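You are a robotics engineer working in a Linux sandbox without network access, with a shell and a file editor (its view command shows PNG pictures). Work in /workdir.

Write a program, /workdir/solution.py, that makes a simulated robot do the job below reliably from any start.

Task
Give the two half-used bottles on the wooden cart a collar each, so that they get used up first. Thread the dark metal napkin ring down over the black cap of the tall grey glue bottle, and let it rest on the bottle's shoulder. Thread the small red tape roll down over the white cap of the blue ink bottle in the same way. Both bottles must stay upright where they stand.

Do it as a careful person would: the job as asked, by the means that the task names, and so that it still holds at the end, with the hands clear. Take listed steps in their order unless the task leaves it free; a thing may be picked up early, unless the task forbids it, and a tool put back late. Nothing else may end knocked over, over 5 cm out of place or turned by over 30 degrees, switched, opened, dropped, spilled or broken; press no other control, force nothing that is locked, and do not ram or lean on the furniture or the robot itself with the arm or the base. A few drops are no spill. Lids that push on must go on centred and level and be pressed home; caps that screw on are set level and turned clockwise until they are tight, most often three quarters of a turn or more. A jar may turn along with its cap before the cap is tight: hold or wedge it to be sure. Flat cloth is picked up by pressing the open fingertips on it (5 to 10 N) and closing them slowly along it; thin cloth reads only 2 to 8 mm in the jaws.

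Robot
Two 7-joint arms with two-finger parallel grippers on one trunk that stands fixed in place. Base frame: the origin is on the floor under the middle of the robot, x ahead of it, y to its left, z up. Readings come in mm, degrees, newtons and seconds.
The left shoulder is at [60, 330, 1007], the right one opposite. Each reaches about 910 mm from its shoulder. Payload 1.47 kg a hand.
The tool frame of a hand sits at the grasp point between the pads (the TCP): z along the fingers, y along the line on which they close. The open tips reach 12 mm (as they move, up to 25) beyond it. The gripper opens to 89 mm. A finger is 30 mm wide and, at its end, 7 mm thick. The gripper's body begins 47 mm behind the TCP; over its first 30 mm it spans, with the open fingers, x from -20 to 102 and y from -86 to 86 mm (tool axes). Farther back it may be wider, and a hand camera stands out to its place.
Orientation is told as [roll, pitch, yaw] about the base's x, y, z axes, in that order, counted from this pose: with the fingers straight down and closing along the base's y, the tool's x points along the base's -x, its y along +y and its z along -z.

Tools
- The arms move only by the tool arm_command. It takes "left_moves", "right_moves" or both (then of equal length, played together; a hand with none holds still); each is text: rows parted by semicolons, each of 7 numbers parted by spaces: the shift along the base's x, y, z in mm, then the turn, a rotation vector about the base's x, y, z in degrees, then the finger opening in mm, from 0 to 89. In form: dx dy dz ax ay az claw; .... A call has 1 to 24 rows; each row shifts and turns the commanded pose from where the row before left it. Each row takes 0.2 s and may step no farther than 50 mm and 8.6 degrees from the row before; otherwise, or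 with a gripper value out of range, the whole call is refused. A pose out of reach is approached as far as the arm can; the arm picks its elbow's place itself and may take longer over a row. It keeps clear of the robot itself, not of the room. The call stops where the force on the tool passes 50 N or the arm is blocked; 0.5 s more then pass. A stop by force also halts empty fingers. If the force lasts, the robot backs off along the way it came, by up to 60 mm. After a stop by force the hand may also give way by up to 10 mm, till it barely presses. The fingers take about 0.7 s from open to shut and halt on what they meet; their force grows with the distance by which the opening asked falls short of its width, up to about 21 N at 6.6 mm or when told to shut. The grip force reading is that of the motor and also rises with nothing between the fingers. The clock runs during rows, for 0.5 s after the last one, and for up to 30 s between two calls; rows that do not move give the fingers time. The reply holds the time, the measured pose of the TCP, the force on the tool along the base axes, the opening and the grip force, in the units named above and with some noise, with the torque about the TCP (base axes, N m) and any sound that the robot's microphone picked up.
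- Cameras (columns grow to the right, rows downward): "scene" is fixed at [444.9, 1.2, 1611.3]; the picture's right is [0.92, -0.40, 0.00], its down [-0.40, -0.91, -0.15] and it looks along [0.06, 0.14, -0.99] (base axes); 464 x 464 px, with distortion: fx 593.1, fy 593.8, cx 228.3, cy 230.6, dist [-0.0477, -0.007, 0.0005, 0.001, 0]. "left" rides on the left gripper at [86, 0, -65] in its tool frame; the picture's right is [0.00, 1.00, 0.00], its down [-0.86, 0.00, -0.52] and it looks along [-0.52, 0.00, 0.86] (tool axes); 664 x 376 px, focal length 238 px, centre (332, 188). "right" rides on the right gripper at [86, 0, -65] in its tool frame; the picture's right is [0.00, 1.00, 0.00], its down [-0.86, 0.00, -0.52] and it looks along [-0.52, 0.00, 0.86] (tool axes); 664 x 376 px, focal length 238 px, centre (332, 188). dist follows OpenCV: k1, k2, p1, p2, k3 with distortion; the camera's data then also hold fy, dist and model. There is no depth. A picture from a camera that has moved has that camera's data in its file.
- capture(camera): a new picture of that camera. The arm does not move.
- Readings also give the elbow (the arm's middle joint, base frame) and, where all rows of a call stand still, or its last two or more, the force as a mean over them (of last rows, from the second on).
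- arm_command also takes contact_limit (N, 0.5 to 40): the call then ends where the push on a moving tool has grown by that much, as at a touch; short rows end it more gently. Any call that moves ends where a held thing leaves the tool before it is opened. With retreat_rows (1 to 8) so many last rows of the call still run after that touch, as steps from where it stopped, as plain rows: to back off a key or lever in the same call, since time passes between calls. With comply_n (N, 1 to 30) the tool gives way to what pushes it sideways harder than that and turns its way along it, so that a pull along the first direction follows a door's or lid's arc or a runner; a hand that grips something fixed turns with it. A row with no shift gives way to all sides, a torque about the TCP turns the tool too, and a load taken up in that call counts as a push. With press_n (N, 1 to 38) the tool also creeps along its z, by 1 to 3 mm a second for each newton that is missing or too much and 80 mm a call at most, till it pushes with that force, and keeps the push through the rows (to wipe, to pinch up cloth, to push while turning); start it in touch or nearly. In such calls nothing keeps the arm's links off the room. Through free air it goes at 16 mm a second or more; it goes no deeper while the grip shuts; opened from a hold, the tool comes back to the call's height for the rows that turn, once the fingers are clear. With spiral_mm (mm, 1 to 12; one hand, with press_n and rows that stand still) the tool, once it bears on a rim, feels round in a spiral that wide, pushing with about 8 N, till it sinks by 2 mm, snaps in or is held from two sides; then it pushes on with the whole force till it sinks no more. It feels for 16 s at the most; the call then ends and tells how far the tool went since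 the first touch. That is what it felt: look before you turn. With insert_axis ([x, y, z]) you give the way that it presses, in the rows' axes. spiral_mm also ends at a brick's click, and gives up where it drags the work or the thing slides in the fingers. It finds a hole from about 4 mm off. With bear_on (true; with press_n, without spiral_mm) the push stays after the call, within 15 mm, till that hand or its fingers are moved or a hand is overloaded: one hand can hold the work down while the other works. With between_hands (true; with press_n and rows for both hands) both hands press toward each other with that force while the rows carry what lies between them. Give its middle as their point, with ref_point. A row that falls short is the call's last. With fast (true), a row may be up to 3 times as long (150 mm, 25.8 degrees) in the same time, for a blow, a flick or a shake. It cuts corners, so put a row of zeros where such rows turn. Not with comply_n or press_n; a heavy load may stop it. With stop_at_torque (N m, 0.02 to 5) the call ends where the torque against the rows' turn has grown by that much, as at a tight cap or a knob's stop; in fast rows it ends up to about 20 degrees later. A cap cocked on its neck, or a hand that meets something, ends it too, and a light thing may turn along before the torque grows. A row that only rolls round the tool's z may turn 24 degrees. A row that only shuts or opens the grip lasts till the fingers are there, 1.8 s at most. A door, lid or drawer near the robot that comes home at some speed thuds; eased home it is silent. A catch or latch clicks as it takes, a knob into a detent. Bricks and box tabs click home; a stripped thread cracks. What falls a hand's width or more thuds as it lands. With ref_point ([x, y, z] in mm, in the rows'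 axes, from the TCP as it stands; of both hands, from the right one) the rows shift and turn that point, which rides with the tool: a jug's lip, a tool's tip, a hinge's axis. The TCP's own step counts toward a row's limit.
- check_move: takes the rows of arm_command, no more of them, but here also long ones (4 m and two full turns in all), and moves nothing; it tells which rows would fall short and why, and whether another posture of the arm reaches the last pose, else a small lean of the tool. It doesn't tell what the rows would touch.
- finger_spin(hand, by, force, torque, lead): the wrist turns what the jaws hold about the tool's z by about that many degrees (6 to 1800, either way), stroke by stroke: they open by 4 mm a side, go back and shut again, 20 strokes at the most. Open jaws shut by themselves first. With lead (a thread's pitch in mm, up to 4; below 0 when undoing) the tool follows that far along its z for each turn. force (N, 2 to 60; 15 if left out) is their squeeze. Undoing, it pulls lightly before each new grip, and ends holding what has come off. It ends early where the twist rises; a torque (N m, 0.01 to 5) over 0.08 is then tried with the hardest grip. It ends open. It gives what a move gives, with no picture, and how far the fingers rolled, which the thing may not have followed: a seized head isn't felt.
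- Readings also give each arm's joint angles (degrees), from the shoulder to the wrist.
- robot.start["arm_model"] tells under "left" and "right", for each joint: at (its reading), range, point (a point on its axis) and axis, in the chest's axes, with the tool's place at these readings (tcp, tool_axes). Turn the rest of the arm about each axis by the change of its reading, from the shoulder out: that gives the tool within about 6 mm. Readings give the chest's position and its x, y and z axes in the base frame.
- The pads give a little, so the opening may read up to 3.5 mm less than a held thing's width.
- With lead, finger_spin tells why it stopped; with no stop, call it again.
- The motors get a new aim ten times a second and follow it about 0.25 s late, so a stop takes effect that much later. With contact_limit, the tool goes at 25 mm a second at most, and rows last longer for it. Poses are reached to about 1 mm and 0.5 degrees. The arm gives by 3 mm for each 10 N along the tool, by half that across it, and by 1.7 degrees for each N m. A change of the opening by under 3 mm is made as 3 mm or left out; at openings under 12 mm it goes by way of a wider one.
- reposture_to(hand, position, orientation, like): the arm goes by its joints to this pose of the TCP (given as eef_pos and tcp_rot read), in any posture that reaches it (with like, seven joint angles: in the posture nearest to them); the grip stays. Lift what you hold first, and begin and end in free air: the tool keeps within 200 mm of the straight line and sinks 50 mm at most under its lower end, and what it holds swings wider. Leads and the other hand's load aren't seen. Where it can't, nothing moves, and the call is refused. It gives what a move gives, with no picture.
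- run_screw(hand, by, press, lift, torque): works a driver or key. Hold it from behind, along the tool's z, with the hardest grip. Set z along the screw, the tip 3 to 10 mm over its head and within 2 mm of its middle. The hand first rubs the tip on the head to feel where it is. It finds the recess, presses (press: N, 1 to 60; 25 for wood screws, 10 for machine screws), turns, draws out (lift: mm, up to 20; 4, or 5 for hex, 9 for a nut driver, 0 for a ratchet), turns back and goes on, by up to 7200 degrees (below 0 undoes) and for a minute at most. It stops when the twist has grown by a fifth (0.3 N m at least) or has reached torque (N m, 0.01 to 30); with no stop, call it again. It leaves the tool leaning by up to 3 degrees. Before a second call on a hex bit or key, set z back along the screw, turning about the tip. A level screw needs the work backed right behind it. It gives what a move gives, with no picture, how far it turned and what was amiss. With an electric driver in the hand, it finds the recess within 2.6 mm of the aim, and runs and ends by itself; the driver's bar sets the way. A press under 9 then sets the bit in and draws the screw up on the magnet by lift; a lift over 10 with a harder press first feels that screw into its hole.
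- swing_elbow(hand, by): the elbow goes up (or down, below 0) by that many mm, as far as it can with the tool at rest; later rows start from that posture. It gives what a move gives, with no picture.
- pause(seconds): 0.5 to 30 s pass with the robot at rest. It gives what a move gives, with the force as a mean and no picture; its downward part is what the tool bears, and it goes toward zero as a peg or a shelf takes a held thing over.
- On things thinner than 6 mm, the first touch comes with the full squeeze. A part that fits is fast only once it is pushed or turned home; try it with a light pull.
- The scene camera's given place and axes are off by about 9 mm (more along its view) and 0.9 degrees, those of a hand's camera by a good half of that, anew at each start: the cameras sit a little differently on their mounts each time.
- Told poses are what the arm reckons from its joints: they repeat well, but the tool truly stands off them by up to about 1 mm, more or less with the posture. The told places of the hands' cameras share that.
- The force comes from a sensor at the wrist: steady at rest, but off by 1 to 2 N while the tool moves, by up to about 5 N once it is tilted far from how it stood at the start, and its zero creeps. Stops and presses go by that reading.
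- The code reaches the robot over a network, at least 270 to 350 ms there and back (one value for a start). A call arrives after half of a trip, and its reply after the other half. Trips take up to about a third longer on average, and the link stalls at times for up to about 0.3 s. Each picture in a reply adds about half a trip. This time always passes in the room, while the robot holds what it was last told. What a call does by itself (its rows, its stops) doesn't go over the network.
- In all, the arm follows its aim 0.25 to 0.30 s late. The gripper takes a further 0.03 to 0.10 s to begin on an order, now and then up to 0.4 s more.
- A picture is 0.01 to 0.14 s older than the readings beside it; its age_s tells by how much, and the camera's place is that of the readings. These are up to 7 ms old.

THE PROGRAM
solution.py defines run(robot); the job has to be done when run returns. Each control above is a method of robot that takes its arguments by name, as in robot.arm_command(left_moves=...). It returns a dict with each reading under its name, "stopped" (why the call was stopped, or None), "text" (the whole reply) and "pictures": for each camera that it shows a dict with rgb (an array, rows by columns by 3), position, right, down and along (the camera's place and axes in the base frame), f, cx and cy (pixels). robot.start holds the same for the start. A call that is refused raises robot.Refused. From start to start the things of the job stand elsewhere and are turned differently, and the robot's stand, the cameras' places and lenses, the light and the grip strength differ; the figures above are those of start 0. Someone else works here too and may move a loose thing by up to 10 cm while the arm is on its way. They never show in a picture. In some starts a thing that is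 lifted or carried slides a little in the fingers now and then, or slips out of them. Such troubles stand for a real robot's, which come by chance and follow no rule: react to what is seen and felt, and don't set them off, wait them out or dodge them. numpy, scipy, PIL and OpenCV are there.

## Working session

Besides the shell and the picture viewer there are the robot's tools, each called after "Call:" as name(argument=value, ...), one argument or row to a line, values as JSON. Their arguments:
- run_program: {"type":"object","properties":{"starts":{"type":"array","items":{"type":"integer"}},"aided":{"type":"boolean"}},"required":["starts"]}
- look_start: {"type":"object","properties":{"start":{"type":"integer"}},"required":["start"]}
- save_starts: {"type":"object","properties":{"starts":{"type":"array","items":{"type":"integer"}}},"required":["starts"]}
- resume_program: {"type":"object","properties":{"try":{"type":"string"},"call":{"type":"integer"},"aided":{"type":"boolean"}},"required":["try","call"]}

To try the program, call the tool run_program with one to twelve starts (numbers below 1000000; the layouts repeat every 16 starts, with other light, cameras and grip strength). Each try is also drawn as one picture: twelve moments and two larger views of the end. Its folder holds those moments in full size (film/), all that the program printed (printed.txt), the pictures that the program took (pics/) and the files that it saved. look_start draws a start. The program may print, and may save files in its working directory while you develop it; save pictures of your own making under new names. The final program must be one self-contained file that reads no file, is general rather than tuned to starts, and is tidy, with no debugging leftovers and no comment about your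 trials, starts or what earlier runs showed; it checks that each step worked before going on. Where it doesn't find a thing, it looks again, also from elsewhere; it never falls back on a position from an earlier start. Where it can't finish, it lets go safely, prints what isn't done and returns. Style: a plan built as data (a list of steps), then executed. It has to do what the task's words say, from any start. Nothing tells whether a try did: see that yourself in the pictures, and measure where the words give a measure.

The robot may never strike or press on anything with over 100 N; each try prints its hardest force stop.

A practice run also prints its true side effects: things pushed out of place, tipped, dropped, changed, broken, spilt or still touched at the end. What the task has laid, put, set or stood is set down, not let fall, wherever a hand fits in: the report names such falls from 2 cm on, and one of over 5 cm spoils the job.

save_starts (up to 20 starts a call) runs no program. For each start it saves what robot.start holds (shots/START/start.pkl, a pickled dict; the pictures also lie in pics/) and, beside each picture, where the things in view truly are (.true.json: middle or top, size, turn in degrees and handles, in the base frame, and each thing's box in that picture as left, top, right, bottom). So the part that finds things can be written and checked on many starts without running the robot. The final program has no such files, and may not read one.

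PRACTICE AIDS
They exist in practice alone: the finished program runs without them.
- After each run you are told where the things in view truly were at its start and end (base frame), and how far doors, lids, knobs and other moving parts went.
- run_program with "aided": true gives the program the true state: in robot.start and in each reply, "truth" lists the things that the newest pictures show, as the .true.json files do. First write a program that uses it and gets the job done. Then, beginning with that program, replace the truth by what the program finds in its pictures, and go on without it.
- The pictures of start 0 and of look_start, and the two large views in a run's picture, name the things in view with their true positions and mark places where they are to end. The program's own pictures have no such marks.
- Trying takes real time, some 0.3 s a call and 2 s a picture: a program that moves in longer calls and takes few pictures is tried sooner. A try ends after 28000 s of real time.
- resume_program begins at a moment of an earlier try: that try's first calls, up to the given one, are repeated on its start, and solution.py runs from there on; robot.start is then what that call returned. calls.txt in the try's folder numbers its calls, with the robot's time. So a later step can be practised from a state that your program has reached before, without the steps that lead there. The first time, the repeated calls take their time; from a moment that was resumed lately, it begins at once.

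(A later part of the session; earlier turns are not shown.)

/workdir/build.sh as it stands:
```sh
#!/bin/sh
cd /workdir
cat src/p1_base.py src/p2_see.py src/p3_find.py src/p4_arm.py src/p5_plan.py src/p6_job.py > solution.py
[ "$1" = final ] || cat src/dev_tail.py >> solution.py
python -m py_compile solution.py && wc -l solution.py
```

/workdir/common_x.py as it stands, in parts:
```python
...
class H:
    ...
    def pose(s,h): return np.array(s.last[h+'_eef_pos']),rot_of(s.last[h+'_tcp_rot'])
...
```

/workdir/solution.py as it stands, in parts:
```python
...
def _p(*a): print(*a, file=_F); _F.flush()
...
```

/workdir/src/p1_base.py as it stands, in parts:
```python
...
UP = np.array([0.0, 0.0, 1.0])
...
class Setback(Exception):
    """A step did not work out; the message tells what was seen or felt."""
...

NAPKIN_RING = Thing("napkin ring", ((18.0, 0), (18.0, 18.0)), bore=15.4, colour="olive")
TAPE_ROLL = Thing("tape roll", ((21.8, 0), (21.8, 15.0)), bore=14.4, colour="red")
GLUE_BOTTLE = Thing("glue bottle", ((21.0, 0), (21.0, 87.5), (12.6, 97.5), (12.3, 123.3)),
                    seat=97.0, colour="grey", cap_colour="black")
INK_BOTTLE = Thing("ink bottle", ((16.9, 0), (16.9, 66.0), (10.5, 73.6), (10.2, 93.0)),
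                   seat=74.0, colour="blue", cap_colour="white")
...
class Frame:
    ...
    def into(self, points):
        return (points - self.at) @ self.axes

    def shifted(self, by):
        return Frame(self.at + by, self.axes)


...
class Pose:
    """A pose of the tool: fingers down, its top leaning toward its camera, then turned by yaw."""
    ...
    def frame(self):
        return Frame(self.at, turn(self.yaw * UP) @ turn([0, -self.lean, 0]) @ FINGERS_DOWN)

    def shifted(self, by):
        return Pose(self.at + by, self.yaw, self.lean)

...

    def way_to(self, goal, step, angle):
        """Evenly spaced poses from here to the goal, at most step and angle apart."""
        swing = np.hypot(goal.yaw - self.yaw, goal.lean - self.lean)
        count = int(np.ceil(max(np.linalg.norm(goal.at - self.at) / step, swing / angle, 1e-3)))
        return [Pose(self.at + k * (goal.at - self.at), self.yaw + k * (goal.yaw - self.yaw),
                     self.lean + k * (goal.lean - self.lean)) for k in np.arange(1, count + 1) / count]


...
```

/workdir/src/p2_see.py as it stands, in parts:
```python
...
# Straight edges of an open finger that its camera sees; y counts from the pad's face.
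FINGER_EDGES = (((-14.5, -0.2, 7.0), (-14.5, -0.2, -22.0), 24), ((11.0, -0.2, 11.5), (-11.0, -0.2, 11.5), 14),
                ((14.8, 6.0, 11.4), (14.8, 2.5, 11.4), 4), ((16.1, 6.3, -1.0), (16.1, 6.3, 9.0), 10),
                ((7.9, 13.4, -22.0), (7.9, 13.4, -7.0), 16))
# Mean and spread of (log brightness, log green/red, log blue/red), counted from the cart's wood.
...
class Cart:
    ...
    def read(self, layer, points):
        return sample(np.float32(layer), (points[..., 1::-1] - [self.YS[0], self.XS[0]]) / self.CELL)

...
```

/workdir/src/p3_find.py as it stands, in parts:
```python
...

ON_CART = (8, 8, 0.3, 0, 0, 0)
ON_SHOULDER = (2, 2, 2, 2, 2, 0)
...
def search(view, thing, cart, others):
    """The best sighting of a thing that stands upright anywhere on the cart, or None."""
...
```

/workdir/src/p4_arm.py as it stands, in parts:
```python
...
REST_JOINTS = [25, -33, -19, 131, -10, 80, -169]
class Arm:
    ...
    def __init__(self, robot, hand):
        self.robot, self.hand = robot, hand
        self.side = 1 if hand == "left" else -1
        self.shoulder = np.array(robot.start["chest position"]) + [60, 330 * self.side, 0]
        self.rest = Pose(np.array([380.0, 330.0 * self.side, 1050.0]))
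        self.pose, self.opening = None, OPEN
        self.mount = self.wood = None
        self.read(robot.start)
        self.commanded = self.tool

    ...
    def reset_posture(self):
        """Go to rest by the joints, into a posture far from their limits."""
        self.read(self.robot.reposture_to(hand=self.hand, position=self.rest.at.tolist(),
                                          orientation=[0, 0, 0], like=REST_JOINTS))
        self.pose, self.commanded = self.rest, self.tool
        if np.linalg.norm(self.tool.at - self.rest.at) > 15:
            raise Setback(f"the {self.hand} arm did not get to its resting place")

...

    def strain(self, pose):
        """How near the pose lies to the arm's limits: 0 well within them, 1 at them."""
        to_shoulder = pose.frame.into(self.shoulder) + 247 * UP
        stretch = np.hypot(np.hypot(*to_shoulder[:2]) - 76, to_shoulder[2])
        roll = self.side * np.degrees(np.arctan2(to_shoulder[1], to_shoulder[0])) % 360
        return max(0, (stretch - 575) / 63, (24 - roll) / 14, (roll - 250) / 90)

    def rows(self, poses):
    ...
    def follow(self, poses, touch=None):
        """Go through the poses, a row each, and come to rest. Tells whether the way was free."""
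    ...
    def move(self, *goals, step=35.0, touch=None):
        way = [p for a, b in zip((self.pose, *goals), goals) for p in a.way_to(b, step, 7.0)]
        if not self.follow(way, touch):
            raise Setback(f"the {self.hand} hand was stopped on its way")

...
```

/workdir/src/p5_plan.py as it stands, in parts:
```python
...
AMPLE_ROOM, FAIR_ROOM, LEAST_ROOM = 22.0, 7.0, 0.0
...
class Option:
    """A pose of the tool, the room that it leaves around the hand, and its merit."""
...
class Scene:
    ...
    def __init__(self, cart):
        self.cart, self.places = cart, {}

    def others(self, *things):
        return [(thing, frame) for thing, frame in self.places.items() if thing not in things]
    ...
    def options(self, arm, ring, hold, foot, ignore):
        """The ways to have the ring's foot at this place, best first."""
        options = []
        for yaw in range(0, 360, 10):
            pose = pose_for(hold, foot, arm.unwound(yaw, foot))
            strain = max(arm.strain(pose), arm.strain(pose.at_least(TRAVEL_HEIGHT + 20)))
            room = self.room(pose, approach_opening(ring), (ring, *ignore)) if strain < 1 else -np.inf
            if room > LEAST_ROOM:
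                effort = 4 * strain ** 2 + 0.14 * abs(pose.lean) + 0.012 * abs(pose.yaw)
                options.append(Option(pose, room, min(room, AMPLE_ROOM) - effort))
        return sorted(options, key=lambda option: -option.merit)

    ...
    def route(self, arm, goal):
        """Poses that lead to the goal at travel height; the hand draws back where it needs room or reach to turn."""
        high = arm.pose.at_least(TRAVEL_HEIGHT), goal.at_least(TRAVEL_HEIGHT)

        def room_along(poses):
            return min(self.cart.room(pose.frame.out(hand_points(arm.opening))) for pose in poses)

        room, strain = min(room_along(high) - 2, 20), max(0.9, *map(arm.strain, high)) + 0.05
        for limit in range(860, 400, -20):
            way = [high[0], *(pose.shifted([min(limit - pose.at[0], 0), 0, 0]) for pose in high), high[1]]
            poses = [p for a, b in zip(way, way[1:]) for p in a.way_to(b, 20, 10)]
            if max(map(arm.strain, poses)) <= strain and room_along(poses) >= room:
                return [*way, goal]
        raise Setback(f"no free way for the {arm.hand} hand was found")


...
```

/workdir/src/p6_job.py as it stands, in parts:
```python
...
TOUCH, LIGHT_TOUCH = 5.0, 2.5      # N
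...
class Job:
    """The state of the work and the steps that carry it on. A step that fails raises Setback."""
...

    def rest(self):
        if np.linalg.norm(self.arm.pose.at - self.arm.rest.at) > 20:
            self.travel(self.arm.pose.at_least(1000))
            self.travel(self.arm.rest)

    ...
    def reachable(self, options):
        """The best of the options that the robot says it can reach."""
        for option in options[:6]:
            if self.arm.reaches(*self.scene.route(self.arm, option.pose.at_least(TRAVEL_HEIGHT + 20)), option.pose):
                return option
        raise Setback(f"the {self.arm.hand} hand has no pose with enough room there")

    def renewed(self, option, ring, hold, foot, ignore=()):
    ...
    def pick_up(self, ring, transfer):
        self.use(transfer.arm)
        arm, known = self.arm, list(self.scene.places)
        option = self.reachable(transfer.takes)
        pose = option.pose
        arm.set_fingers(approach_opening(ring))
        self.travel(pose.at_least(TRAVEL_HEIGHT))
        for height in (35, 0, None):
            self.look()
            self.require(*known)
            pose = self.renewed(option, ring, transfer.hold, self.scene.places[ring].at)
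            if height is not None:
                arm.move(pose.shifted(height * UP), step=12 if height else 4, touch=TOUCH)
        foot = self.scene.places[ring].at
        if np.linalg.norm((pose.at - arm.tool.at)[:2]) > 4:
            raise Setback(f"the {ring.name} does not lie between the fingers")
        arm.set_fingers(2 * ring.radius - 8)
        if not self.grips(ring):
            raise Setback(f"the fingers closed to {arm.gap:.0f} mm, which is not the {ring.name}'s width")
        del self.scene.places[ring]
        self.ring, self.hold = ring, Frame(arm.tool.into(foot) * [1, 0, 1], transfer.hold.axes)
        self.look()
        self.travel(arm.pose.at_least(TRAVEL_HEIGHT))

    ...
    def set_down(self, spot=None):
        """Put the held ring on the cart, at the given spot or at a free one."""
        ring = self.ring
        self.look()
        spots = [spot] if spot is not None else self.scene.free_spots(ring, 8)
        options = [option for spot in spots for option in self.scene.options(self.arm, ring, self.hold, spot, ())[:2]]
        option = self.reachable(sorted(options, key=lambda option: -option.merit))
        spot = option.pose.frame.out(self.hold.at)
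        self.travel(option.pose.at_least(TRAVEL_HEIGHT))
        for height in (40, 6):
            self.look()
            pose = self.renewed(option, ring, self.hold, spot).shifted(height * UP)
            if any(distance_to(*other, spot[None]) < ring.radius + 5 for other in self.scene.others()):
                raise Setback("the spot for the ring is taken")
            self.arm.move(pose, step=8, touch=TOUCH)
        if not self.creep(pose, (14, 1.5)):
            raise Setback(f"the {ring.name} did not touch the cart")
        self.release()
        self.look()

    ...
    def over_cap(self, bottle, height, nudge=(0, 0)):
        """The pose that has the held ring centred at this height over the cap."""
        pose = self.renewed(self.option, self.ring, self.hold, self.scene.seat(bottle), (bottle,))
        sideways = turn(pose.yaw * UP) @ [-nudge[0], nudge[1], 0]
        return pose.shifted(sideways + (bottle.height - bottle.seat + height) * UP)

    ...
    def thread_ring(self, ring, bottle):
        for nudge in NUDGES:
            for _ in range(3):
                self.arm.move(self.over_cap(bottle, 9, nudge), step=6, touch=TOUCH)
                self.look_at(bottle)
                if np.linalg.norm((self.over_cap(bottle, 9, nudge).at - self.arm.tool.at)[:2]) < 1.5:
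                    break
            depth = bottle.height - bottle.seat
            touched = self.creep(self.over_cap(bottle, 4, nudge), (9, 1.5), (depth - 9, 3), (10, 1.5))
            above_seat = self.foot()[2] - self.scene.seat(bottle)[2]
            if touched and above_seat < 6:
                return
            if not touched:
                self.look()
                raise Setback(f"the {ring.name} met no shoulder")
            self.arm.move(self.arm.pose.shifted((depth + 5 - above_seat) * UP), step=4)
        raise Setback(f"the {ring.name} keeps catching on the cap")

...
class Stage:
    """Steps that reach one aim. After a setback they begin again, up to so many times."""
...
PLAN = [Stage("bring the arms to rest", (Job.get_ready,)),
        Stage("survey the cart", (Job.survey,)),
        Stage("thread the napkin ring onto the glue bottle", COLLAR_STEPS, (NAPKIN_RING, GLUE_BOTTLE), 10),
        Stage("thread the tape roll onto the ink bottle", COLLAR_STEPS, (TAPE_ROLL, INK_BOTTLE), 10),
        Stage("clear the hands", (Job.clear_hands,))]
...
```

```bash
cd /workdir && python - <<'EOF'
def sub(f,*pairs):
    s=open('src/'+f).read()
    for a,b in pairs:
        assert s.count(a)==1,(f,a,s.count(a)); s=s.replace(a,b)
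    open('src/'+f,'w').write(s)
open('ed.py','w').write('''def sub(f,*pairs):
    s=open('/workdir/src/'+f).read()
    for a,b in pairs:
        assert s.count(a)==1,(f,a,s.count(a)); s=s.replace(a,b)
    open('/workdir/src/'+f,'w').write(s)
''')
sub('p1_base.py',
 ('((18.0, 0), (18.0, 18.0)), bore=15.4','((17.95, 0), (17.95, 18.15)), bore=15.15'),
 ('((21.8, 0), (21.8, 15.0)), bore=14.4','((21.65, 0), (21.65, 14.85)), bore=14.4'),
 ('((21.0, 0), (21.0, 87.5), (12.6, 97.5), (12.3, 123.3))','((20.9, 3.2), (20.8, 89.1), (12.4, 99.1), (11.95, 124.1))'),
 ('((16.9, 0), (16.9, 66.0), (10.5, 73.6), (10.2, 93.0))','((17.0, 2.2), (16.75, 66.8), (10.5, 75.0), (10.1, 93.6))'))
sub('p2_see.py',
 ('''FINGER_EDGES = (((-14.5, -0.2, 7.0), (-14.5, -0.2, -22.0), 24), ((11.0, -0.2, 11.5), (-11.0, -0.2, 11.5), 14),
                ((14.8, 6.0, 11.4), (14.8, 2.5, 11.4), 4), ((16.1, 6.3, -1.0), (16.1, 6.3, 9.0), 10),
                ((7.9, 13.4, -22.0), (7.9, 13.4, -7.0), 16))''',
  '''FINGER_EDGES = (((-14.5, -0.2, 6.5), (-14.5, -0.2, -22.5), 24), ((11.0, -0.2, 11.0), (-11.0, -0.2, 11.0), 14),
                ((14.8, 6.0, 10.9), (14.8, 2.5, 10.9), 4), ((16.1, 6.3, -1.5), (16.1, 6.3, 8.5), 10),
                ((7.9, 13.4, -22.5), (7.9, 13.4, -7.5), 16))'''))
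sub('p3_find.py',("ON_CART = (8, 8, 0.3, 0, 0, 0)","ON_CART = (8, 8, 1, 0, 0, 0)"))
sub('p4_arm.py',
 ("self.rest = Pose(np.array([380.0, 330.0 * self.side, 1050.0]))","self.rest = Pose(np.array([380.0, 330.0 * self.side, 1050.0]), 25.0 * self.side)"),
 ("orientation=[0, 0, 0], like=REST_JOINTS))","orientation=[0, 0, self.rest.yaw], like=REST_JOINTS))"),
 ('''    def strain(self, pose):
        """How near the pose lies to the arm's limits: 0 well within them, 1 at them."""
        to_shoulder = pose.frame.into(self.shoulder) + 247 * UP
        stretch = np.hypot(np.hypot(*to_shoulder[:2]) - 76, to_shoulder[2])
        roll = self.side * np.degrees(np.arctan2(to_shoulder[1], to_shoulder[0])) % 360
        return max(0, (stretch - 575) / 63, (24 - roll) / 14, (roll - 250) / 90)
''','''    def stretch(self, pose):
        """How far the arm has to stretch for the pose: 0 within easy reach, 1 at full length."""
        to_shoulder = pose.frame.into(self.shoulder) + 247 * UP
        return max(0, (np.hypot(np.hypot(*to_shoulder[:2]) - 76, to_shoulder[2]) - 575) / 63)

    def strain(self, pose):
        """How near the pose lies to the limits of the arm's length and of its last joint, from 0 to 1."""
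        to_shoulder = pose.frame.into(self.shoulder)
        roll = self.side * np.degrees(np.arctan2(to_shoulder[1], to_shoulder[0])) % 360
        return max(self.stretch(pose), (24 - roll) / 14, (roll - 250) / 90)
'''))
sub('p5_plan.py',
 ('''        room, strain = min(room_along(high) - 2, 20), max(0.9, *map(arm.strain, high)) + 0.05''',
  '''        room, stretch = min(room_along(high) - 3, 20), max(0.9, *map(arm.stretch, high)) + 0.1'''),
 ("if max(map(arm.strain, poses)) <= strain and","if max(map(arm.stretch, poses)) <= stretch and"),
 ("        self.cart, self.places = cart, {}\n","        self.cart, self.places = cart, {}\n        self.failures = []     # (arm, pose) where the arm fell short or met something\n"),
 ('''                options.append(Option(pose, room, min(room, AMPLE_ROOM) - effort))''',
  '''                failures = sum(other is arm and failed.is_like(pose) for other, failed in self.failures)
                options.append(Option(pose, room, min(room, AMPLE_ROOM) - effort - 12 * failures))'''))
sub('p1_base.py',('''    def way_to(self''','''    def is_like(self, other):
        return (np.linalg.norm((self.at - other.at)[:2]) < 15
                and abs(self.yaw - other.yaw) < 25 and abs(self.lean - other.lean) < 10)

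    def way_to(self'''))
sub('p6_job.py',
 ('''                return option
        raise''','''                return option
            self.scene.failures.append((self.arm, option.pose))
        raise'''),
 ('''    def rest(self):''','''    def lower(self, goal, step):
        """Bring the hand down near things, stopping at a touch."""
        if not self.arm.follow(self.arm.pose.way_to(goal, step, 7), TOUCH):
            self.scene.failures.append((self.arm, goal))
            raise Setback(f"the {self.arm.hand} hand was stopped on its way down")

    def rest(self):'''),
 ("arm.move(pose.shifted(height * UP), step=12 if height else 4, touch=TOUCH)","self.lower(pose.shifted(height * UP), 12 if height else 4)"),
 ("self.arm.move(pose, step=8, touch=TOUCH)","self.lower(pose, 8)"),
 ("self.arm.move(self.over_cap(bottle, 9, nudge), step=6, touch=TOUCH)","self.lower(self.over_cap(bottle, 9, nudge), 6)"))
EOF
cat > src/dev_drop.py <<'EOF'

# ---- drop experiment
_rng = np.random.default_rng(int(_tm.time())); _N = {}; _travel = Job.travel
def _drop_travel(j, goal):
    arm = j.arm
    if j.ring and _N.get(j.ring, 0) < 5 and np.linalg.norm((goal.at - arm.pose.at)[:2]) > 20:
        _N[j.ring] = _N.get(j.ring, 0) + 1
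        way = j.scene.route(arm, goal); way = [p for a, b in zip([arm.pose] + way, way) for p in a.way_to(b, 22, 7)]
        k = _rng.integers(1, len(way) + 1); arm.follow(way[:max(k - 3, 1)]); part = way[max(k - 3, 0):k + 1]
        rows = arm.rows(part)[arm.hand + "_moves"].split(";"); rows[-2:] = [r.rsplit(" ", 1)[0] + " 60" for r in rows[-2:]]
        arm.read(arm.robot.arm_command(**{arm.hand + "_moves": ";".join(rows)})); arm.pose = part[-1]; arm.commanded = arm.tool
        r = arm.robot.pause(seconds=2); _p("DROP", j.ring.name, "at", part[-1].at[:2].round(), [(t["name"][:4], t["centre"], t["size"]) for t in arm.robot.capture(camera="scene").get("truth", []) if t["name"][-4:] == j.ring.name[-4:]])
        raise Setback("dropped")
    _travel(j, goal)
Job.travel = _drop_travel
PLAN[2:4] = [Stage(s.aim, s.steps, s.things, 16) for s in PLAN[2:4]]
def print(*a, **k): _p("SAY", *[str(x).split(": ")[-1] for x in a]) if "file" not in k else k["file"].write(" ".join(map(str, a)) + "\n")
EOF
./build.sh; cat src/dev_drop.py >> solution.py; python - <<'EOF'
import re,glob,numpy as np
for f in sorted(glob.glob('/workdir/runs/00[789]*/trace.txt')):
    prev=None
    for l in open(f):
        m=re.search(r'hold \[(.*?)\] lean (\S+)',l)
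        if m:
            h=np.r_[np.array(m.group(1).split(),float),float(m.group(2))]
            if prev is not None and (np.linalg.norm((h-prev)[:3])>1.3 or abs(h[3]-prev[3])>2): print(f[-20:-10],l.split()[1],prev,h)
            prev=h
        elif l.startswith('  look'): prev=None
EOF
```

```text
1177 solution.py
_start1033 19 [7.720e+00 1.000e-02 2.806e+01 2.200e+01] [6.740e+00 2.000e-02 2.901e+01 2.180e+01]
_start1039 26 [ 6.97 -0.15 28.2  21.8 ] [ 9.04 -0.2  27.39 17.1 ]
```

Call:
run_program(
  starts=[1040,1042,1044,1047],
  aided=true,
)

```text
start 1040: the program ran to its end; ended at 538 s after 278 calls; force stops 0; side effects: tape was dropped, not set down; ring was dropped, not set down; picture: runs/010_start1040/film.png
truly, at the start (base frame, mm): napkin ring middle [533.0, 117.0, 739.0], turned -58.0 degrees; glue bottle middle [611.0, 37.0, 792.0], turned -18.0 degrees; paper tape roll middle [598.0, 129.0, 737.0], turned -105.0 degrees; ink bottle middle [674.0, 132.0, 777.0], turned -91.0 degrees; card box lid middle [785.0, -145.0, 911.0], turned -90.0 degrees; gift card middle [785.0, -190.0, 930.0], turned -100.0 degrees; flat gift bag middle [574.0, -322.0, 754.0], turned -84.0 degrees; flat gift bag middle [570.0, -321.0, 747.0], turned -95.0 degrees; flat gift bag middle [572.0, -317.0, 740.0], turned -92.0 degrees; flat gift bag middle [572.0, -321.0, 733.0], turned -84.0 degrees; card box middle [785.0, -145.0, 828.0], turned -90.0 degrees; envelope middle [603.0, -233.0, 661.0], turned -178.0 degrees; magazine middle [601.0, -227.0, 653.0], turned -177.0 degrees; booklet middle [607.0, -232.0, 647.0], turned -178.0 degrees
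truly, at the end (base frame, mm): napkin ring middle [611.0, 37.0, 836.0], turned 81.0 degrees; glue bottle middle [611.0, 37.0, 792.0], turned -18.0 degrees; paper tape roll middle [673.0, 132.0, 812.0], turned -7.0 degrees; ink bottle middle [674.0, 132.0, 777.0], turned -91.0 degrees; flat gift bag middle [574.0, -322.0, 754.0], turned -84.0 degrees; flat gift bag middle [570.0, -321.0, 747.0], turned -95.0 degrees; flat gift bag middle [572.0, -317.0, 740.0], turned -92.0 degrees; flat gift bag middle [572.0, -321.0, 733.0], turned -84.0 degrees; gift card middle [785.0, -190.0, 930.0], turned -100.0 degrees
truly, parts that move: cart pull out tray slides from 0 (shut) to 260 (open) mm: 0 at the start, 0 to 0 on the way, 0 at the end

start 1042: the program ran to its end; ended at 527 s after 241 calls; force stops 0; side effects: ring tipped; ring on the floor; ring was dropped, not set down; picture: runs/010_start1042/film.png
truly, at the start (base frame, mm): napkin ring middle [704.0, 111.0, 739.0], turned 111.0 degrees; glue bottle middle [670.0, -58.0, 792.0], turned -71.0 degrees; paper tape roll middle [556.0, 98.0, 737.0], turned -9.0 degrees; ink bottle middle [568.0, 12.0, 777.0], turned -27.0 degrees; flat gift bag middle [624.0, -322.0, 754.0], turned -84.0 degrees; flat gift bag middle [620.0, -322.0, 747.0], turned -95.0 degrees; flat gift bag middle [621.0, -317.0, 740.0], turned -92.0 degrees; flat gift bag middle [622.0, -321.0, 733.0], turned -84.0 degrees; gift card middle [835.0, -190.0, 930.0], turned -100.0 degrees; card box lid middle [835.0, -145.0, 911.0], turned -90.0 degrees; envelope middle [652.0, -233.0, 661.0], turned -178.0 degrees
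truly, at the end (base frame, mm): napkin ring middle [326.0, 19.0, 17.0], turned 73.0 degrees; glue bottle middle [670.0, -58.0, 792.0], turned -71.0 degrees; paper tape roll middle [556.0, 98.0, 737.0], turned -9.0 degrees; ink bottle middle [568.0, 12.0, 777.0], turned -27.0 degrees; card box lid middle [835.0, -145.0, 911.0], turned -90.0 degrees; small keepsake box lid middle [870.0, 150.0, 945.0], turned -90.0 degrees; small keepsake box middle [870.0, 150.0, 907.0], turned -90.0 degrees; keepsake box lid middle [865.0, 150.0, 836.0], turned -90.0 degrees; gift card middle [835.0, -190.0, 930.0], turned -100.0 degrees; card box middle [835.0, -145.0, 828.0], turned -90.0 degrees; envelope middle [665.0, 71.0, 662.0], turned -174.0 degrees; booklet middle [663.0, 66.0, 653.0], turned -177.0 degrees; magazine middle [661.0, 70.0, 648.0], turned 179.0 degrees; keepsake box middle [865.0, 150.0, 790.0], turned -90.0 degrees; album box middle [940.0, -150.0, 850.0], turned -90.0 degrees; envelope middle [652.0, -233.0, 661.0], turned -178.0 degrees
truly, parts that move: cart pull out tray slides from 0 (shut) to 260 (open) mm: 0 at the start, 0 to 0 on the way, 0 at the end

start 1044: the program ran to its end; ended at 443 s after 232 calls; force stops 0; side effects: ring was dropped, not set down; picture: runs/010_start1044/film.png
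truly, at the start (base frame, mm): napkin ring middle [594.0, 86.0, 739.0], turned 28.0 degrees; glue bottle middle [532.0, 161.0, 792.0], turned 107.0 degrees; paper tape roll middle [516.0, -30.0, 737.0], turned -4.0 degrees; ink bottle middle [670.0, -130.0, 777.0], turned -130.0 degrees; gift card middle [785.0, -240.0, 930.0], turned -100.0 degrees; card box lid middle [785.0, -195.0, 911.0], turned -90.0 degrees; flat gift bag middle [574.0, -372.0, 754.0], turned -84.0 degrees; small keepsake box lid middle [820.0, 100.0, 945.0], turned -90.0 degrees; flat gift bag middle [570.0, -372.0, 747.0], turned -95.0 degrees; flat gift bag middle [571.0, -367.0, 740.0], turned -92.0 degrees; flat gift bag middle [572.0, -371.0, 733.0], turned -84.0 degrees; small keepsake box middle [820.0, 100.0, 907.0], turned -90.0 degrees; keepsake box lid middle [815.0, 100.0, 836.0], turned -90.0 degrees; card box middle [785.0, -195.0, 828.0], turned -90.0 degrees; envelope middle [602.0, -283.0, 661.0], turned -178.0 degrees
truly, at the end (base frame, mm): napkin ring middle [168.0, -147.0, 55.0], turned 6.0 degrees; glue bottle middle [532.0, 161.0, 792.0], turned 107.0 degrees; paper tape roll middle [516.0, -30.0, 737.0], turned -4.0 degrees; ink bottle middle [670.0, -130.0, 777.0], turned -130.0 degrees; card box lid middle [785.0, -195.0, 911.0], turned -90.0 degrees; small keepsake box lid middle [820.0, 100.0, 945.0], turned -90.0 degrees; small keepsake box middle [820.0, 100.0, 907.0], turned -90.0 degrees; keepsake box lid middle [815.0, 100.0, 836.0], turned -90.0 degrees; gift card middle [785.0, -240.0, 930.0], turned -100.0 degrees; card box middle [785.0, -195.0, 828.0], turned -90.0 degrees; booklet middle [613.0, 16.0, 653.0], turned -177.0 degrees; keepsake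 box middle [815.0, 100.0, 790.0], turned -90.0 degrees; album box middle [890.0, -200.0, 850.0], turned -90.0 degrees; flat gift bag middle [574.0, -372.0, 754.0], turned -84.0 degrees; flat gift bag middle [570.0, -372.0, 747.0], turned -95.0 degrees; flat gift bag middle [571.0, -367.0, 740.0], turned -92.0 degrees
truly, parts that move: cart pull out tray slides from 0 (shut) to 260 (open) mm: 0 at the start, 0 to 0 on the way, 0 at the end

start 1047: the program ran to its end; ended at 621 s after 261 calls; force stops 0; side effects: ring tipped; ring was dropped, not set down; picture: runs/010_start1047/film.png
truly, at the start (base frame, mm): napkin ring middle [555.0, -94.0, 739.0], turned -106.0 degrees; glue bottle middle [658.0, 84.0, 792.0], turned 106.0 degrees; paper tape roll middle [554.0, 120.0, 737.0], turned -84.0 degrees; ink bottle middle [730.0, -64.0, 777.0], turned -67.0 degrees; flat gift bag middle [624.0, -322.0, 754.0], turned -84.0 degrees; flat gift bag middle [620.0, -322.0, 747.0], turned -95.0 degrees; flat gift bag middle [621.0, -317.0, 740.0], turned -92.0 degrees; gift card middle [835.0, -190.0, 930.0], turned -100.0 degrees; card box lid middle [835.0, -145.0, 911.0], turned -90.0 degrees; flat gift bag middle [622.0, -321.0, 733.0], turned -84.0 degrees
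truly, at the end (base frame, mm): napkin ring middle [718.0, -5.0, 747.0], turned 132.0 degrees; glue bottle middle [658.0, 84.0, 792.0], turned 106.0 degrees; paper tape roll middle [554.0, 120.0, 737.0], turned -84.0 degrees; ink bottle middle [730.0, -64.0, 777.0], turned -67.0 degrees; card box lid middle [835.0, -145.0, 911.0], turned -90.0 degrees; small keepsake box lid middle [870.0, 150.0, 945.0], turned -90.0 degrees; small keepsake box middle [870.0, 150.0, 907.0], turned -90.0 degrees; keepsake box lid middle [865.0, 150.0, 836.0], turned -90.0 degrees; gift card middle [835.0, -190.0, 930.0], turned -100.0 degrees; card box middle [835.0, -145.0, 828.0], turned -90.0 degrees; envelope middle [665.0, 71.0, 662.0], turned -174.0 degrees; booklet middle [663.0, 66.0, 653.0], turned -177.0 degrees; magazine middle [661.0, 70.0, 648.0], turned 179.0 degrees; keepsake box middle [865.0, 150.0, 790.0], turned -90.0 degrees; album box middle [940.0, -150.0, 850.0], turned -90.0 degrees; envelope middle [652.0, -233.0, 661.0], turned -178.0 degrees
truly, parts that move: cart pull out tray slides from 0 (shut) to 260 (open) mm: 0 at the start, 0 to 0 on the way, 0 at the end
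```

```bash
cd /workdir && cat > tdrop.py <<'EOF'
import sys,glob,re
for run in sorted(sum([glob.glob('runs/'+p) for p in sys.argv[1:]],[])):
    L=open(run+'/trace.txt').read().split('\n'); print(run[-9:]); last=None
    for i,l in enumerate(L):
        if l.startswith('DROP'):
            k=l.split()[1][:4]; nxt=next((m.group(1) for x in L[i:] for m in [re.search(k+r'\[(.*?)\]',x)] if m and x.startswith('  look')),None)
            print('  ',l[5:].replace('napkin ring','N').replace('tape roll','T')[:110],'->',nxt and [round(float(x)) for x in nxt.split()])
        elif l.startswith('SAY') and 'dropped' not in l and l!=last: print('    ',l); last=l
EOF
python tdrop.py '010*'
```

```text
start1040
     SAY things no longer stand as they did
   N at [534. 153.] [('napk', [527.0, 168.0, 739.0], [36.0, 34.0, 18.0])] -> [525, 167, 731]
   N at [608.  39.] [('napk', [530.0, 22.0, 739.0], [36.0, 34.0, 18.0])] -> [529, 22, 731]
     SAY the left hand was stopped on its way
   N at [548.  26.] [('napk', [523.0, -11.0, 739.0], [36.0, 34.0, 18.0])] -> [522, -11, 731]
   N at [524. -48.] [('napk', [526.0, -46.0, 739.0], [36.0, 34.0, 18.0])] -> [524, -46, 731]
   N at [525. -46.] [('napk', [525.0, -46.0, 739.0], [36.0, 34.0, 18.0])] -> [524, -46, 731]
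   T at [668. 132.] [('pape', [592.0, 110.0, 737.0], [44.0, 44.0, 15.0])] -> [591, 109, 730]
   T at [540. 115.] [('pape', [543.0, 110.0, 737.0], [44.0, 44.0, 15.0])] -> [541, 110, 731]
   T at [669. 132.] [('pape', [674.0, 134.0, 812.0], [44.0, 44.0, 15.0])] -> [672, 132, 804]
start1042
   N at [701. 110.] [('napk', [701.0, 165.0, 739.0], [36.0, 34.0, 18.0])] -> [700, 165, 730]
   N at [671. -17.] [('napk', [677.0, 1.0, 739.0], [36.0, 34.0, 18.0])] -> [676, 2, 730]
   N at [520. -41.] [('napk', [326.0, 19.0, 17.0], [36.0, 34.0, 18.0])] -> None
     SAY the napkin ring is not in sight
     SAY the left hand was stopped on its way
     SAY thread the napkin ring onto the glue bottle
     SAY the left hand was stopped on its way
     SAY thread the tape roll onto the ink bottle
     SAY the left hand was stopped on its way
     SAY clear the hands
start1044
   N at [589.  91.] [('napk', [594.0, 84.0, 739.0], [36.0, 34.0, 18.0])] -> [595, 84, 730]
   N at [532. 159.] [('napk', [168.0, -147.0, 55.0], [36.0, 34.0, 18.0])] -> None
     SAY the napkin ring is not in sight
     SAY the left hand was stopped on its way
     SAY thread the napkin ring onto the glue bottle
     SAY the left hand was stopped on its way
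     SAY thread the tape roll onto the ink bottle
     SAY the left hand was stopped on its way
     SAY clear the hands
start1047
     SAY things no longer stand as they did
   N at [ 623. -114.] [('napk', [619.0, -129.0, 739.0], [36.0, 34.0, 18.0])] -> [619, -129, 730]
   N at [649.  40.] [('napk', [718.0, -5.0, 747.0], [36.0, 34.0, 18.0])] -> [723, -1, 730]
     SAY the napkin ring is not in sight
     SAY the left hand was stopped on its way
     SAY thread the napkin ring onto the glue bottle
     SAY the left hand was stopped on its way
     SAY thread the tape roll onto the ink bottle
     SAY the left hand was stopped on its way
     SAY clear the hands
```

```bash
cd /workdir && sed -n '/DROP napkin ring at \[532/,$p' runs/010_start1044/trace.txt | grep -v "^  look" | sed 's/F \[.*M \[[^]]*\]//' | cut -c1-220 | head -48; tail -5 runs/010_start1044/calls.txt | cut -c1-300
```

```text
DROP napkin ring at [532. 159.] [('napk', [168.0, -147.0, 55.0], [36.0, 34.0, 18.0])]
SAY dropped
recover
 #48 l 90.5 [532.7, 159.9, 925.5] [-0.1, -7.3, 10.3] gap 27.7   
 #49 l 91.8 [532.1, 158.6, 924.6] [0.3, -7.6, 9.7] gap 27.7   
look_around 
 #50 l 94.2 [568.7, 59.3, 940.2] [0.1, -0.3, 9.8] gap 27.7   
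 #52 l 97.7 [596.7, -90.0, 939.9] [0.2, 0.0, 0.1] gap 27.7   
 #54 l 102.7 [569.8, -0.2, 940.4] [-0.1, -0.2, 80.0] gap 27.7   
 #56 l 107.3 [570.2, 169.9, 940.0] [0.0, 0.1, 19.9] gap 27.7   
 #58 l 113.1 [569.9, 99.5, 939.6] [0.3, 0.1, 129.8] gap 27.7   
 #60 l 117.4 [569.9, -0.3, 939.9] [0.0, -0.2, -180.0] gap 27.7   
 #62 l 122.8 [569.6, 59.4, 940.3] [0.0, -0.2, -90.3] gap 27.7   
 #64 l 126.0 [570.0, 59.8, 999.9] [0.0, -0.2, -90.2] gap 27.7   
 #65 l 131.6 [450.9, 229.4, 1030.2] [0.0, 0.2, 116.2] gap 27.7   
 #66 l 135.7 [381.2, 329.6, 1049.3] [-0.1, 0.0, 25.1] gap 27.7   
 #67 r 137.3 [380.0, -330.0, 1049.8] [0.0, -0.1, -25.1] gap 88.9   
 #68 r 140.3 [560.0, -79.8, 1005.5] [-0.1, 0.2, 0.1] gap 88.9   
 #70 r 142.9 [580.1, 90.8, 1004.9] [-0.2, -10.1, 15.3] gap 88.9   
 #72 r 147.0 [590.6, 54.2, 1005.6] [0.0, 0.0, -74.9] gap 88.9   
 #74 r 152.6 [597.6, -59.8, 940.3] [-0.1, 0.0, -9.9] gap 88.9   
 #76 r 156.1 [569.9, 90.1, 939.9] [0.0, 0.1, 0.3] gap 88.9   
 #78 r 161.1 [570.3, -0.1, 940.2] [0.0, 0.1, -79.8] gap 88.9   
 #80 r 165.6 [596.8, -170.3, 940.3] [0.1, 0.0, -19.9] gap 88.9   
 #82 r 169.9 [569.2, 130.2, 939.6] [0.2, 0.0, -60.1] gap 88.9   
 #84 r 174.6 [596.4, -100.1, 940.3] [0.1, -0.1, -130.1] gap 88.9   
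 #86 r 179.0 [569.6, 0.1, 940.0] [0.0, 0.0, 180.0] gap 88.9   
 #88 r 184.3 [596.7, -60.2, 939.7] [0.1, 0.2, 90.1] gap 88.9   
SAY the napkin ring is not in sight
recover
 #90 r 186.4 [596.7, -60.2, 939.7] [0.1, 0.2, 90.1] gap 88.9   
look_around 
 #91 r 192.1 [596.0, -59.5, 940.2] [0.2, -0.1, -119.4] gap 88.9   
 #92 r 196.7 [596.4, -59.6, 939.9] [-0.3, -0.1, -10.1] gap 88.9   
 #94 r 200.2 [569.2, 90.7, 939.8] [-0.3, 0.0, 0.1] gap 88.9   
 #96 r 205.2 [569.5, 0.0, 940.4] [0.1, 0.0, -80.1] gap 88.9   
 #98 r 209.8 [596.4, -169.9, 940.1] [0.1, -0.1, -20.3] gap 88.9   
 #100 r 214.2 [569.3, 130.1, 939.6] [-0.2, 0.0, -60.0] gap 88.9   
 #102 r 218.8 [596.5, -100.1, 940.4] [0.0, 0.1, -129.8] gap 88.9   
 #104 r 223.2 [568.8, -0.3, 939.8] [0.0, -0.1, 179.8] gap 88.9   
 #106 r 228.6 [597.0, -59.7, 939.9] [0.1, 0.0, 89.9] gap 88.9   
 #108 r 231.7 [596.8, -60.4, 1000.2] [0.1, 0.0, 89.9] gap 88.9   
 #109 r 237.4 [460.0, -229.4, 1031.1] [0.1, 0.1, -115.9] gap 88.9   
 #110 r 241.5 [379.3, -329.5, 1049.1] [0.0, -0.2, -25.2] gap 88.9   
 #111 l 245.2 [570.0, 59.4, 939.5] [0.0, 0.1, 10.1] gap 27.7   
 #113 l 248.1 [587.2, -35.5, 939.4] [-0.1, -0.1, 3.8] gap 27.7   
SAY the left hand was stopped on its way
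recover
228 436.9 s arm_command
229 438.4 s arm_command
230 439.6 s arm_command
231 441.1 s arm_command
232 442.3 s arm_command
```

```bash
cd /workdir && sed -n '/#113 /,$p' runs/010_start1044/trace.txt | grep "^ #" | sed 's/F \[.*M \[[^]]*\]//' | cut -c1-220 | head -8; for s in 1042 1047; do grep -m1 -A4 -B4 "SAY the left hand was stopped" runs/010_start$s/trace.txt | grep "^ #" | sed 's/F \[.*M \[[^]]*\]//' | cut -c1-200; done; grep -m1 -B3 "SAY the left hand was stopped" runs/010_start1040/trace.txt | cut -c1-250; ls runs/010_start1044; head -c 600 runs/010_start1044/calls.txt
```

```text
 #113 l 248.1 [587.2, -35.5, 939.4] [-0.1, -0.1, 3.8] gap 27.7   
 #114 l 249.3 [586.2, -34.7, 939.8] [0.0, -0.2, 2.5] gap 27.7   
 #115 l 251.8 [569.7, 60.1, 940.1] [-0.1, 0.0, 9.9] gap 27.7   
 #117 l 254.6 [585.9, -34.4, 940.2] [0.1, 0.3, 3.6] gap 27.7   
 #118 l 255.8 [587.1, -34.3, 940.3] [-0.2, -0.2, 2.7] gap 27.7   
 #119 l 258.3 [569.8, 60.3, 939.9] [0.2, -0.3, 9.7] gap 27.7   
 #121 l 261.1 [587.1, -35.4, 939.6] [-0.2, -0.1, 3.6] gap 27.7   
 #122 l 262.5 [587.6, -34.4, 940.2] [0.0, 0.2, 2.6] gap 27.7   
 #123 r 273.5 [378.7, -329.5, 1049.1] [-0.1, -0.2, -25.1] gap 88.8   
 #124 l 277.4 [618.2, 59.6, 939.0] [0.0, -0.1, 10.2] gap 28.4   
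 #126 l 281.3 [639.2, 11.1, 939.4] [-0.1, 0.2, 69.9] gap 28.4   
 #127 l 282.5 [639.2, 11.1, 939.6] [0.0, -0.3, 66.0] gap 28.4   
 #128 l 286.0 [617.6, 59.5, 940.8] [-0.2, -0.1, 9.8] gap 28.4   
 #151 r 373.9 [379.1, -329.5, 1049.0] [-0.1, -0.1, -25.2] gap 49.9   
 #152 l 377.8 [617.6, 59.6, 939.1] [0.2, 0.0, 10.1] gap 49.9   
 #154 l 382.0 [640.4, 10.5, 939.2] [-0.2, 0.5, 68.3] gap 49.9   
 #155 l 383.3 [641.0, 12.3, 939.6] [0.0, -0.3, 66.9] gap 49.9   
 #156 l 386.9 [617.0, 61.3, 940.3] [-0.2, -0.3, 10.8] gap 49.9   
 #67 l 133.2 [528.4, 22.2, 756.9] [0.1, -7.9, -0.2] gap 35.9 F [0.0, -0.1, 0.1] M [0.01, 0.0, 0.0]  
  look 23 glue?[608.56  36.81 729.76] ink ?[670.65 130.26 729.69] tape[597.9  128.79 729.01] hold [ 2.15 -0.05 27.01] lean 8.1 sup 0.97 foot [529.98  22.2  729.85]
 #69 l 136.4 [528.1, 22.4, 900.1] [-0.1, -8.1, 0.3] gap 27.3 F [0.2, 0.3, 0.1] M [-0.04, 0.03, -0.01] stopped in row 9 (left hand): the held thing left the tool; the commanded pose is now the measured one 
SAY the left hand was stopped on its way
calls.txt
film
film.png
pics
printed.txt
solution.py
trace.txt
views.pkl
1 1.4 s reposture_to
2 3.8 s reposture_to
3 5.5 s arm_command
4 8.3 s arm_command
5 8.6 s capture
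6 10.8 s arm_command
7 11.2 s capture
8 15.0 s arm_command
9 15.3 s capture
10 17.9 s check_move
11 20.0 s arm_command
12 22.7 s arm_command
13 23.0 s capture
14 28.9 s arm_command
15 29.2 s capture
16 32.7 s arm_command
17 33.1 s capture
18 35.5 s arm_command
19 35.8 s capture
20 39.6 s arm_command
21 39.9 s capture
22 40.8 s check_move
23 42.1 s arm_command
24 43.7 s arm_command
25 46.6 s pause
26 46.9 s capture
27 48.9 s arm_command
28 50.2 s arm_command
29 54.0 s arm_command
30 54.4 s capture
```

```bash
cd /workdir && ls && cat build.sh && wc -l src/* && cat src/p1_base.py
```

```text
E.npy
__pycache__
ba.py
brief.py
build.sh
cal.pkl
common_x.py
crop.py
data.py
ed.py
fing0.py
fing1.py
geo0.py
geo1.py
geo2.py
lib.py
m.png
m2.png
m_hand.png
m_scene.png
mkcal.py
mont.py
obs.pkl
outline.py
pics
replay.py
runs
shots
solution.py
src
start0
summ.py
t1.py
tbias.py
tcart.py
tdrop.py
tplan.py
tsee.py
tshape.py
#!/bin/sh
cd /workdir
cat src/p1_base.py src/p2_see.py src/p3_find.py src/p4_arm.py src/p5_plan.py src/p6_job.py > solution.py
[ "$1" = final ] || cat src/dev_tail.py >> solution.py
python -m py_compile solution.py && wc -l solution.py
   17 src/dev_drop.py
   52 src/dev_tail.py
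   21 src/eng0.py
  166 src/p1_base.py
  293 src/p2_see.py
   69 src/p3_find.py
  111 src/p4_arm.py
  153 src/p5_plan.py
  333 src/p6_job.py
  131 src/vision.py
 1346 total
"""Thread the napkin ring over the glue bottle's cap and the tape roll over the ink bottle's cap.

Lengths are in mm, angles in degrees, places in the base frame unless a name says otherwise.
"""
from dataclasses import dataclass, field
from functools import cached_property, lru_cache

import cv2
import numpy as np
from scipy import ndimage
from scipy.spatial.transform import Rotation

UP = np.array([0.0, 0.0, 1.0])
CART_TOP = 730.0
FINGERS_DOWN = np.diag([-1.0, 1.0, -1.0])


class Setback(Exception):
    """A step did not work out; the message tells what was seen or felt."""


# ---------------------------------------------------------------- the things

@dataclass(frozen=True)
class Thing:
    """A round thing: its outer profile as (radius, height) from foot to top, and its hole."""
    name: str
    profile: tuple
    bore: float = 0.0      # radius of a ring's hole
    seat: float = 0.0      # height at which a collar's foot rests on a bottle
    colour: str = ""
    cap_colour: str = ""

    @property
    def radius(self):
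        return self.profile[0][0]

    @property
    def height(self):
        return self.profile[-1][1]


NAPKIN_RING = Thing("napkin ring", ((17.95, 0), (17.95, 18.15)), bore=15.15, colour="olive")
TAPE_ROLL = Thing("tape roll", ((21.65, 0), (21.65, 14.85)), bore=14.4, colour="red")
GLUE_BOTTLE = Thing("glue bottle", ((20.9, 3.2), (20.8, 89.1), (12.4, 99.1), (11.95, 124.1)),
                    seat=97.0, colour="grey", cap_colour="black")
INK_BOTTLE = Thing("ink bottle", ((17.0, 2.2), (16.75, 66.8), (10.5, 75.0), (10.1, 93.6)),
                   seat=74.0, colour="blue", cap_colour="white")
THINGS = (GLUE_BOTTLE, INK_BOTTLE, TAPE_ROLL, NAPKIN_RING)
BOTTLE_FOR = {NAPKIN_RING: GLUE_BOTTLE, TAPE_ROLL: INK_BOTTLE}


# ---------------------------------------------------------------- geometry

def turn(vector):
    return Rotation.from_rotvec(vector, degrees=True).as_matrix()


def unit(vectors):
    return vectors / np.maximum(np.linalg.norm(vectors, axis=-1, keepdims=True), 1e-9)


def grid(*axes):
    return np.stack(np.meshgrid(*axes, indexing="ij"), -1).reshape(-1, len(axes))


def spokes(angles):
    return np.stack([np.cos(angles), np.sin(angles), np.zeros_like(angles)], -1)


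@dataclass(frozen=True, eq=False)
class Frame:
    """A place with axes (as columns). a @ b is b, given in a, seen from a's parent."""
    at: np.ndarray
    axes: np.ndarray = field(default_factory=lambda: np.eye(3))

    def __matmul__(self, other):
        return Frame(self.out(other.at), self.axes @ other.axes)

    def inverse(self):
        return Frame(-self.at @ self.axes, self.axes.T)

    def out(self, points):
        return points @ self.axes.T + self.at

    def into(self, points):
        return (points - self.at) @ self.axes

    def shifted(self, by):
        return Frame(self.at + by, self.axes)


@dataclass(frozen=True, eq=False)
class Pose:
    """A pose of the tool: fingers down, its top leaning toward its camera, then turned by yaw."""
    at: np.ndarray
    yaw: float = 0.0
    lean: float = 0.0

    @cached_property
    def frame(self):
        return Frame(self.at, turn(self.yaw * UP) @ turn([0, -self.lean, 0]) @ FINGERS_DOWN)

    def shifted(self, by):
        return Pose(self.at + by, self.yaw, self.lean)

    def at_least(self, height):
        return self.shifted(max(height - self.at[2], 0) * UP)

    def is_like(self, other):
        return (np.linalg.norm((self.at - other.at)[:2]) < 15
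                and abs(self.yaw - other.yaw) < 25 and abs(self.lean - other.lean) < 10)

    def way_to(self, goal, step, angle):
        """Evenly spaced poses from here to the goal, at most step and angle apart."""
        swing = np.hypot(goal.yaw - self.yaw, goal.lean - self.lean)
        count = int(np.ceil(max(np.linalg.norm(goal.at - self.at) / step, swing / angle, 1e-3)))
        return [Pose(self.at + k * (goal.at - self.at), self.yaw + k * (goal.yaw - self.yaw),
                     self.lean + k * (goal.lean - self.lean)) for k in np.arange(1, count + 1) / count]


def contains(thing, points, margin=0.0):
    """Which points, given in the thing's own frame, lie in it."""
    radius, height = np.hypot(points[..., 0], points[..., 1]), points[..., 2]
    radii, heights = np.transpose(thing.profile)
    return ((height > -margin) & (height < thing.height + margin)
            & (radius < np.interp(height, heights, radii) + margin)
            & (radius >= thing.bore - margin if thing.bore else True))


def outline(thing, eye):
    """Points and tangents of the edges that the thing shows to an eye, all in its own frame."""
    around = spokes(np.linspace(0, 2 * np.pi, 60, endpoint=False))
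    corners = [(thing.bore, 0), *thing.profile, (thing.bore, thing.height)]
    corners += corners[:1] if thing.bore else []
    corners = np.array(corners, float)
    normals = unit(np.diff(corners, axis=0)[:, ::-1] * [1, -1])
    points, tangents = [], []
    for k in range(1, len(corners) - (0 if thing.bore else 1)):
        circle = corners[k, 0] * around + corners[k, 1] * UP
        before, after = (np.sum((n[0] * around + n[1] * UP) * (eye - circle), 1) > 0
                         for n in (normals[k - 1], normals[k % len(normals)]))
        cap_foot = not thing.bore and k == len(corners) - 3
        shown = before & after if cap_foot else before != after
        points.append(circle[shown])
        tangents.append(np.cross(UP, around[shown]))
    distance, bearing = np.hypot(eye[0], eye[1]), np.arctan2(eye[1], eye[0])
    for (r0, z0), (r1, z1), normal in zip(thing.profile, thing.profile[1:], normals[1:]):
        cosine = (r0 - normal[1] * (eye[2] - z0) / normal[0]) / max(distance, 1e-6)
        if abs(cosine) < 1:
            count = int(np.clip((z1 - z0) / 2, 3, 20))
            for side in spokes(bearing + np.arccos(cosine) * np.array([1, -1])):
                line = np.linspace(r0 * side + z0 * UP, r1 * side + z1 * UP, count + 2)[1:-1]
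                points.append(line)
                tangents.append(np.tile(unit(line[1] - line[0]), (count, 1)))
    return np.vstack(points), np.vstack(tangents)


def hidden(points, eye, thing, frame, margin):
    """Which points the thing, standing at frame, hides from the eye."""
    start, ray = frame.into(points), unit(frame.into(eye) - frame.into(points))
    nearest = np.sum((thing.height / 2 * UP - start) * ray, 1)
    size = np.hypot(thing.radius, thing.height / 2) + max(margin, 0)
    steps = nearest[:, None] + np.arange(-size, size, 1.5)
    inside = contains(thing, start[:, None] + steps[..., None] * ray[:, None], margin)
    return (inside & (steps > 0)).any(1)
```

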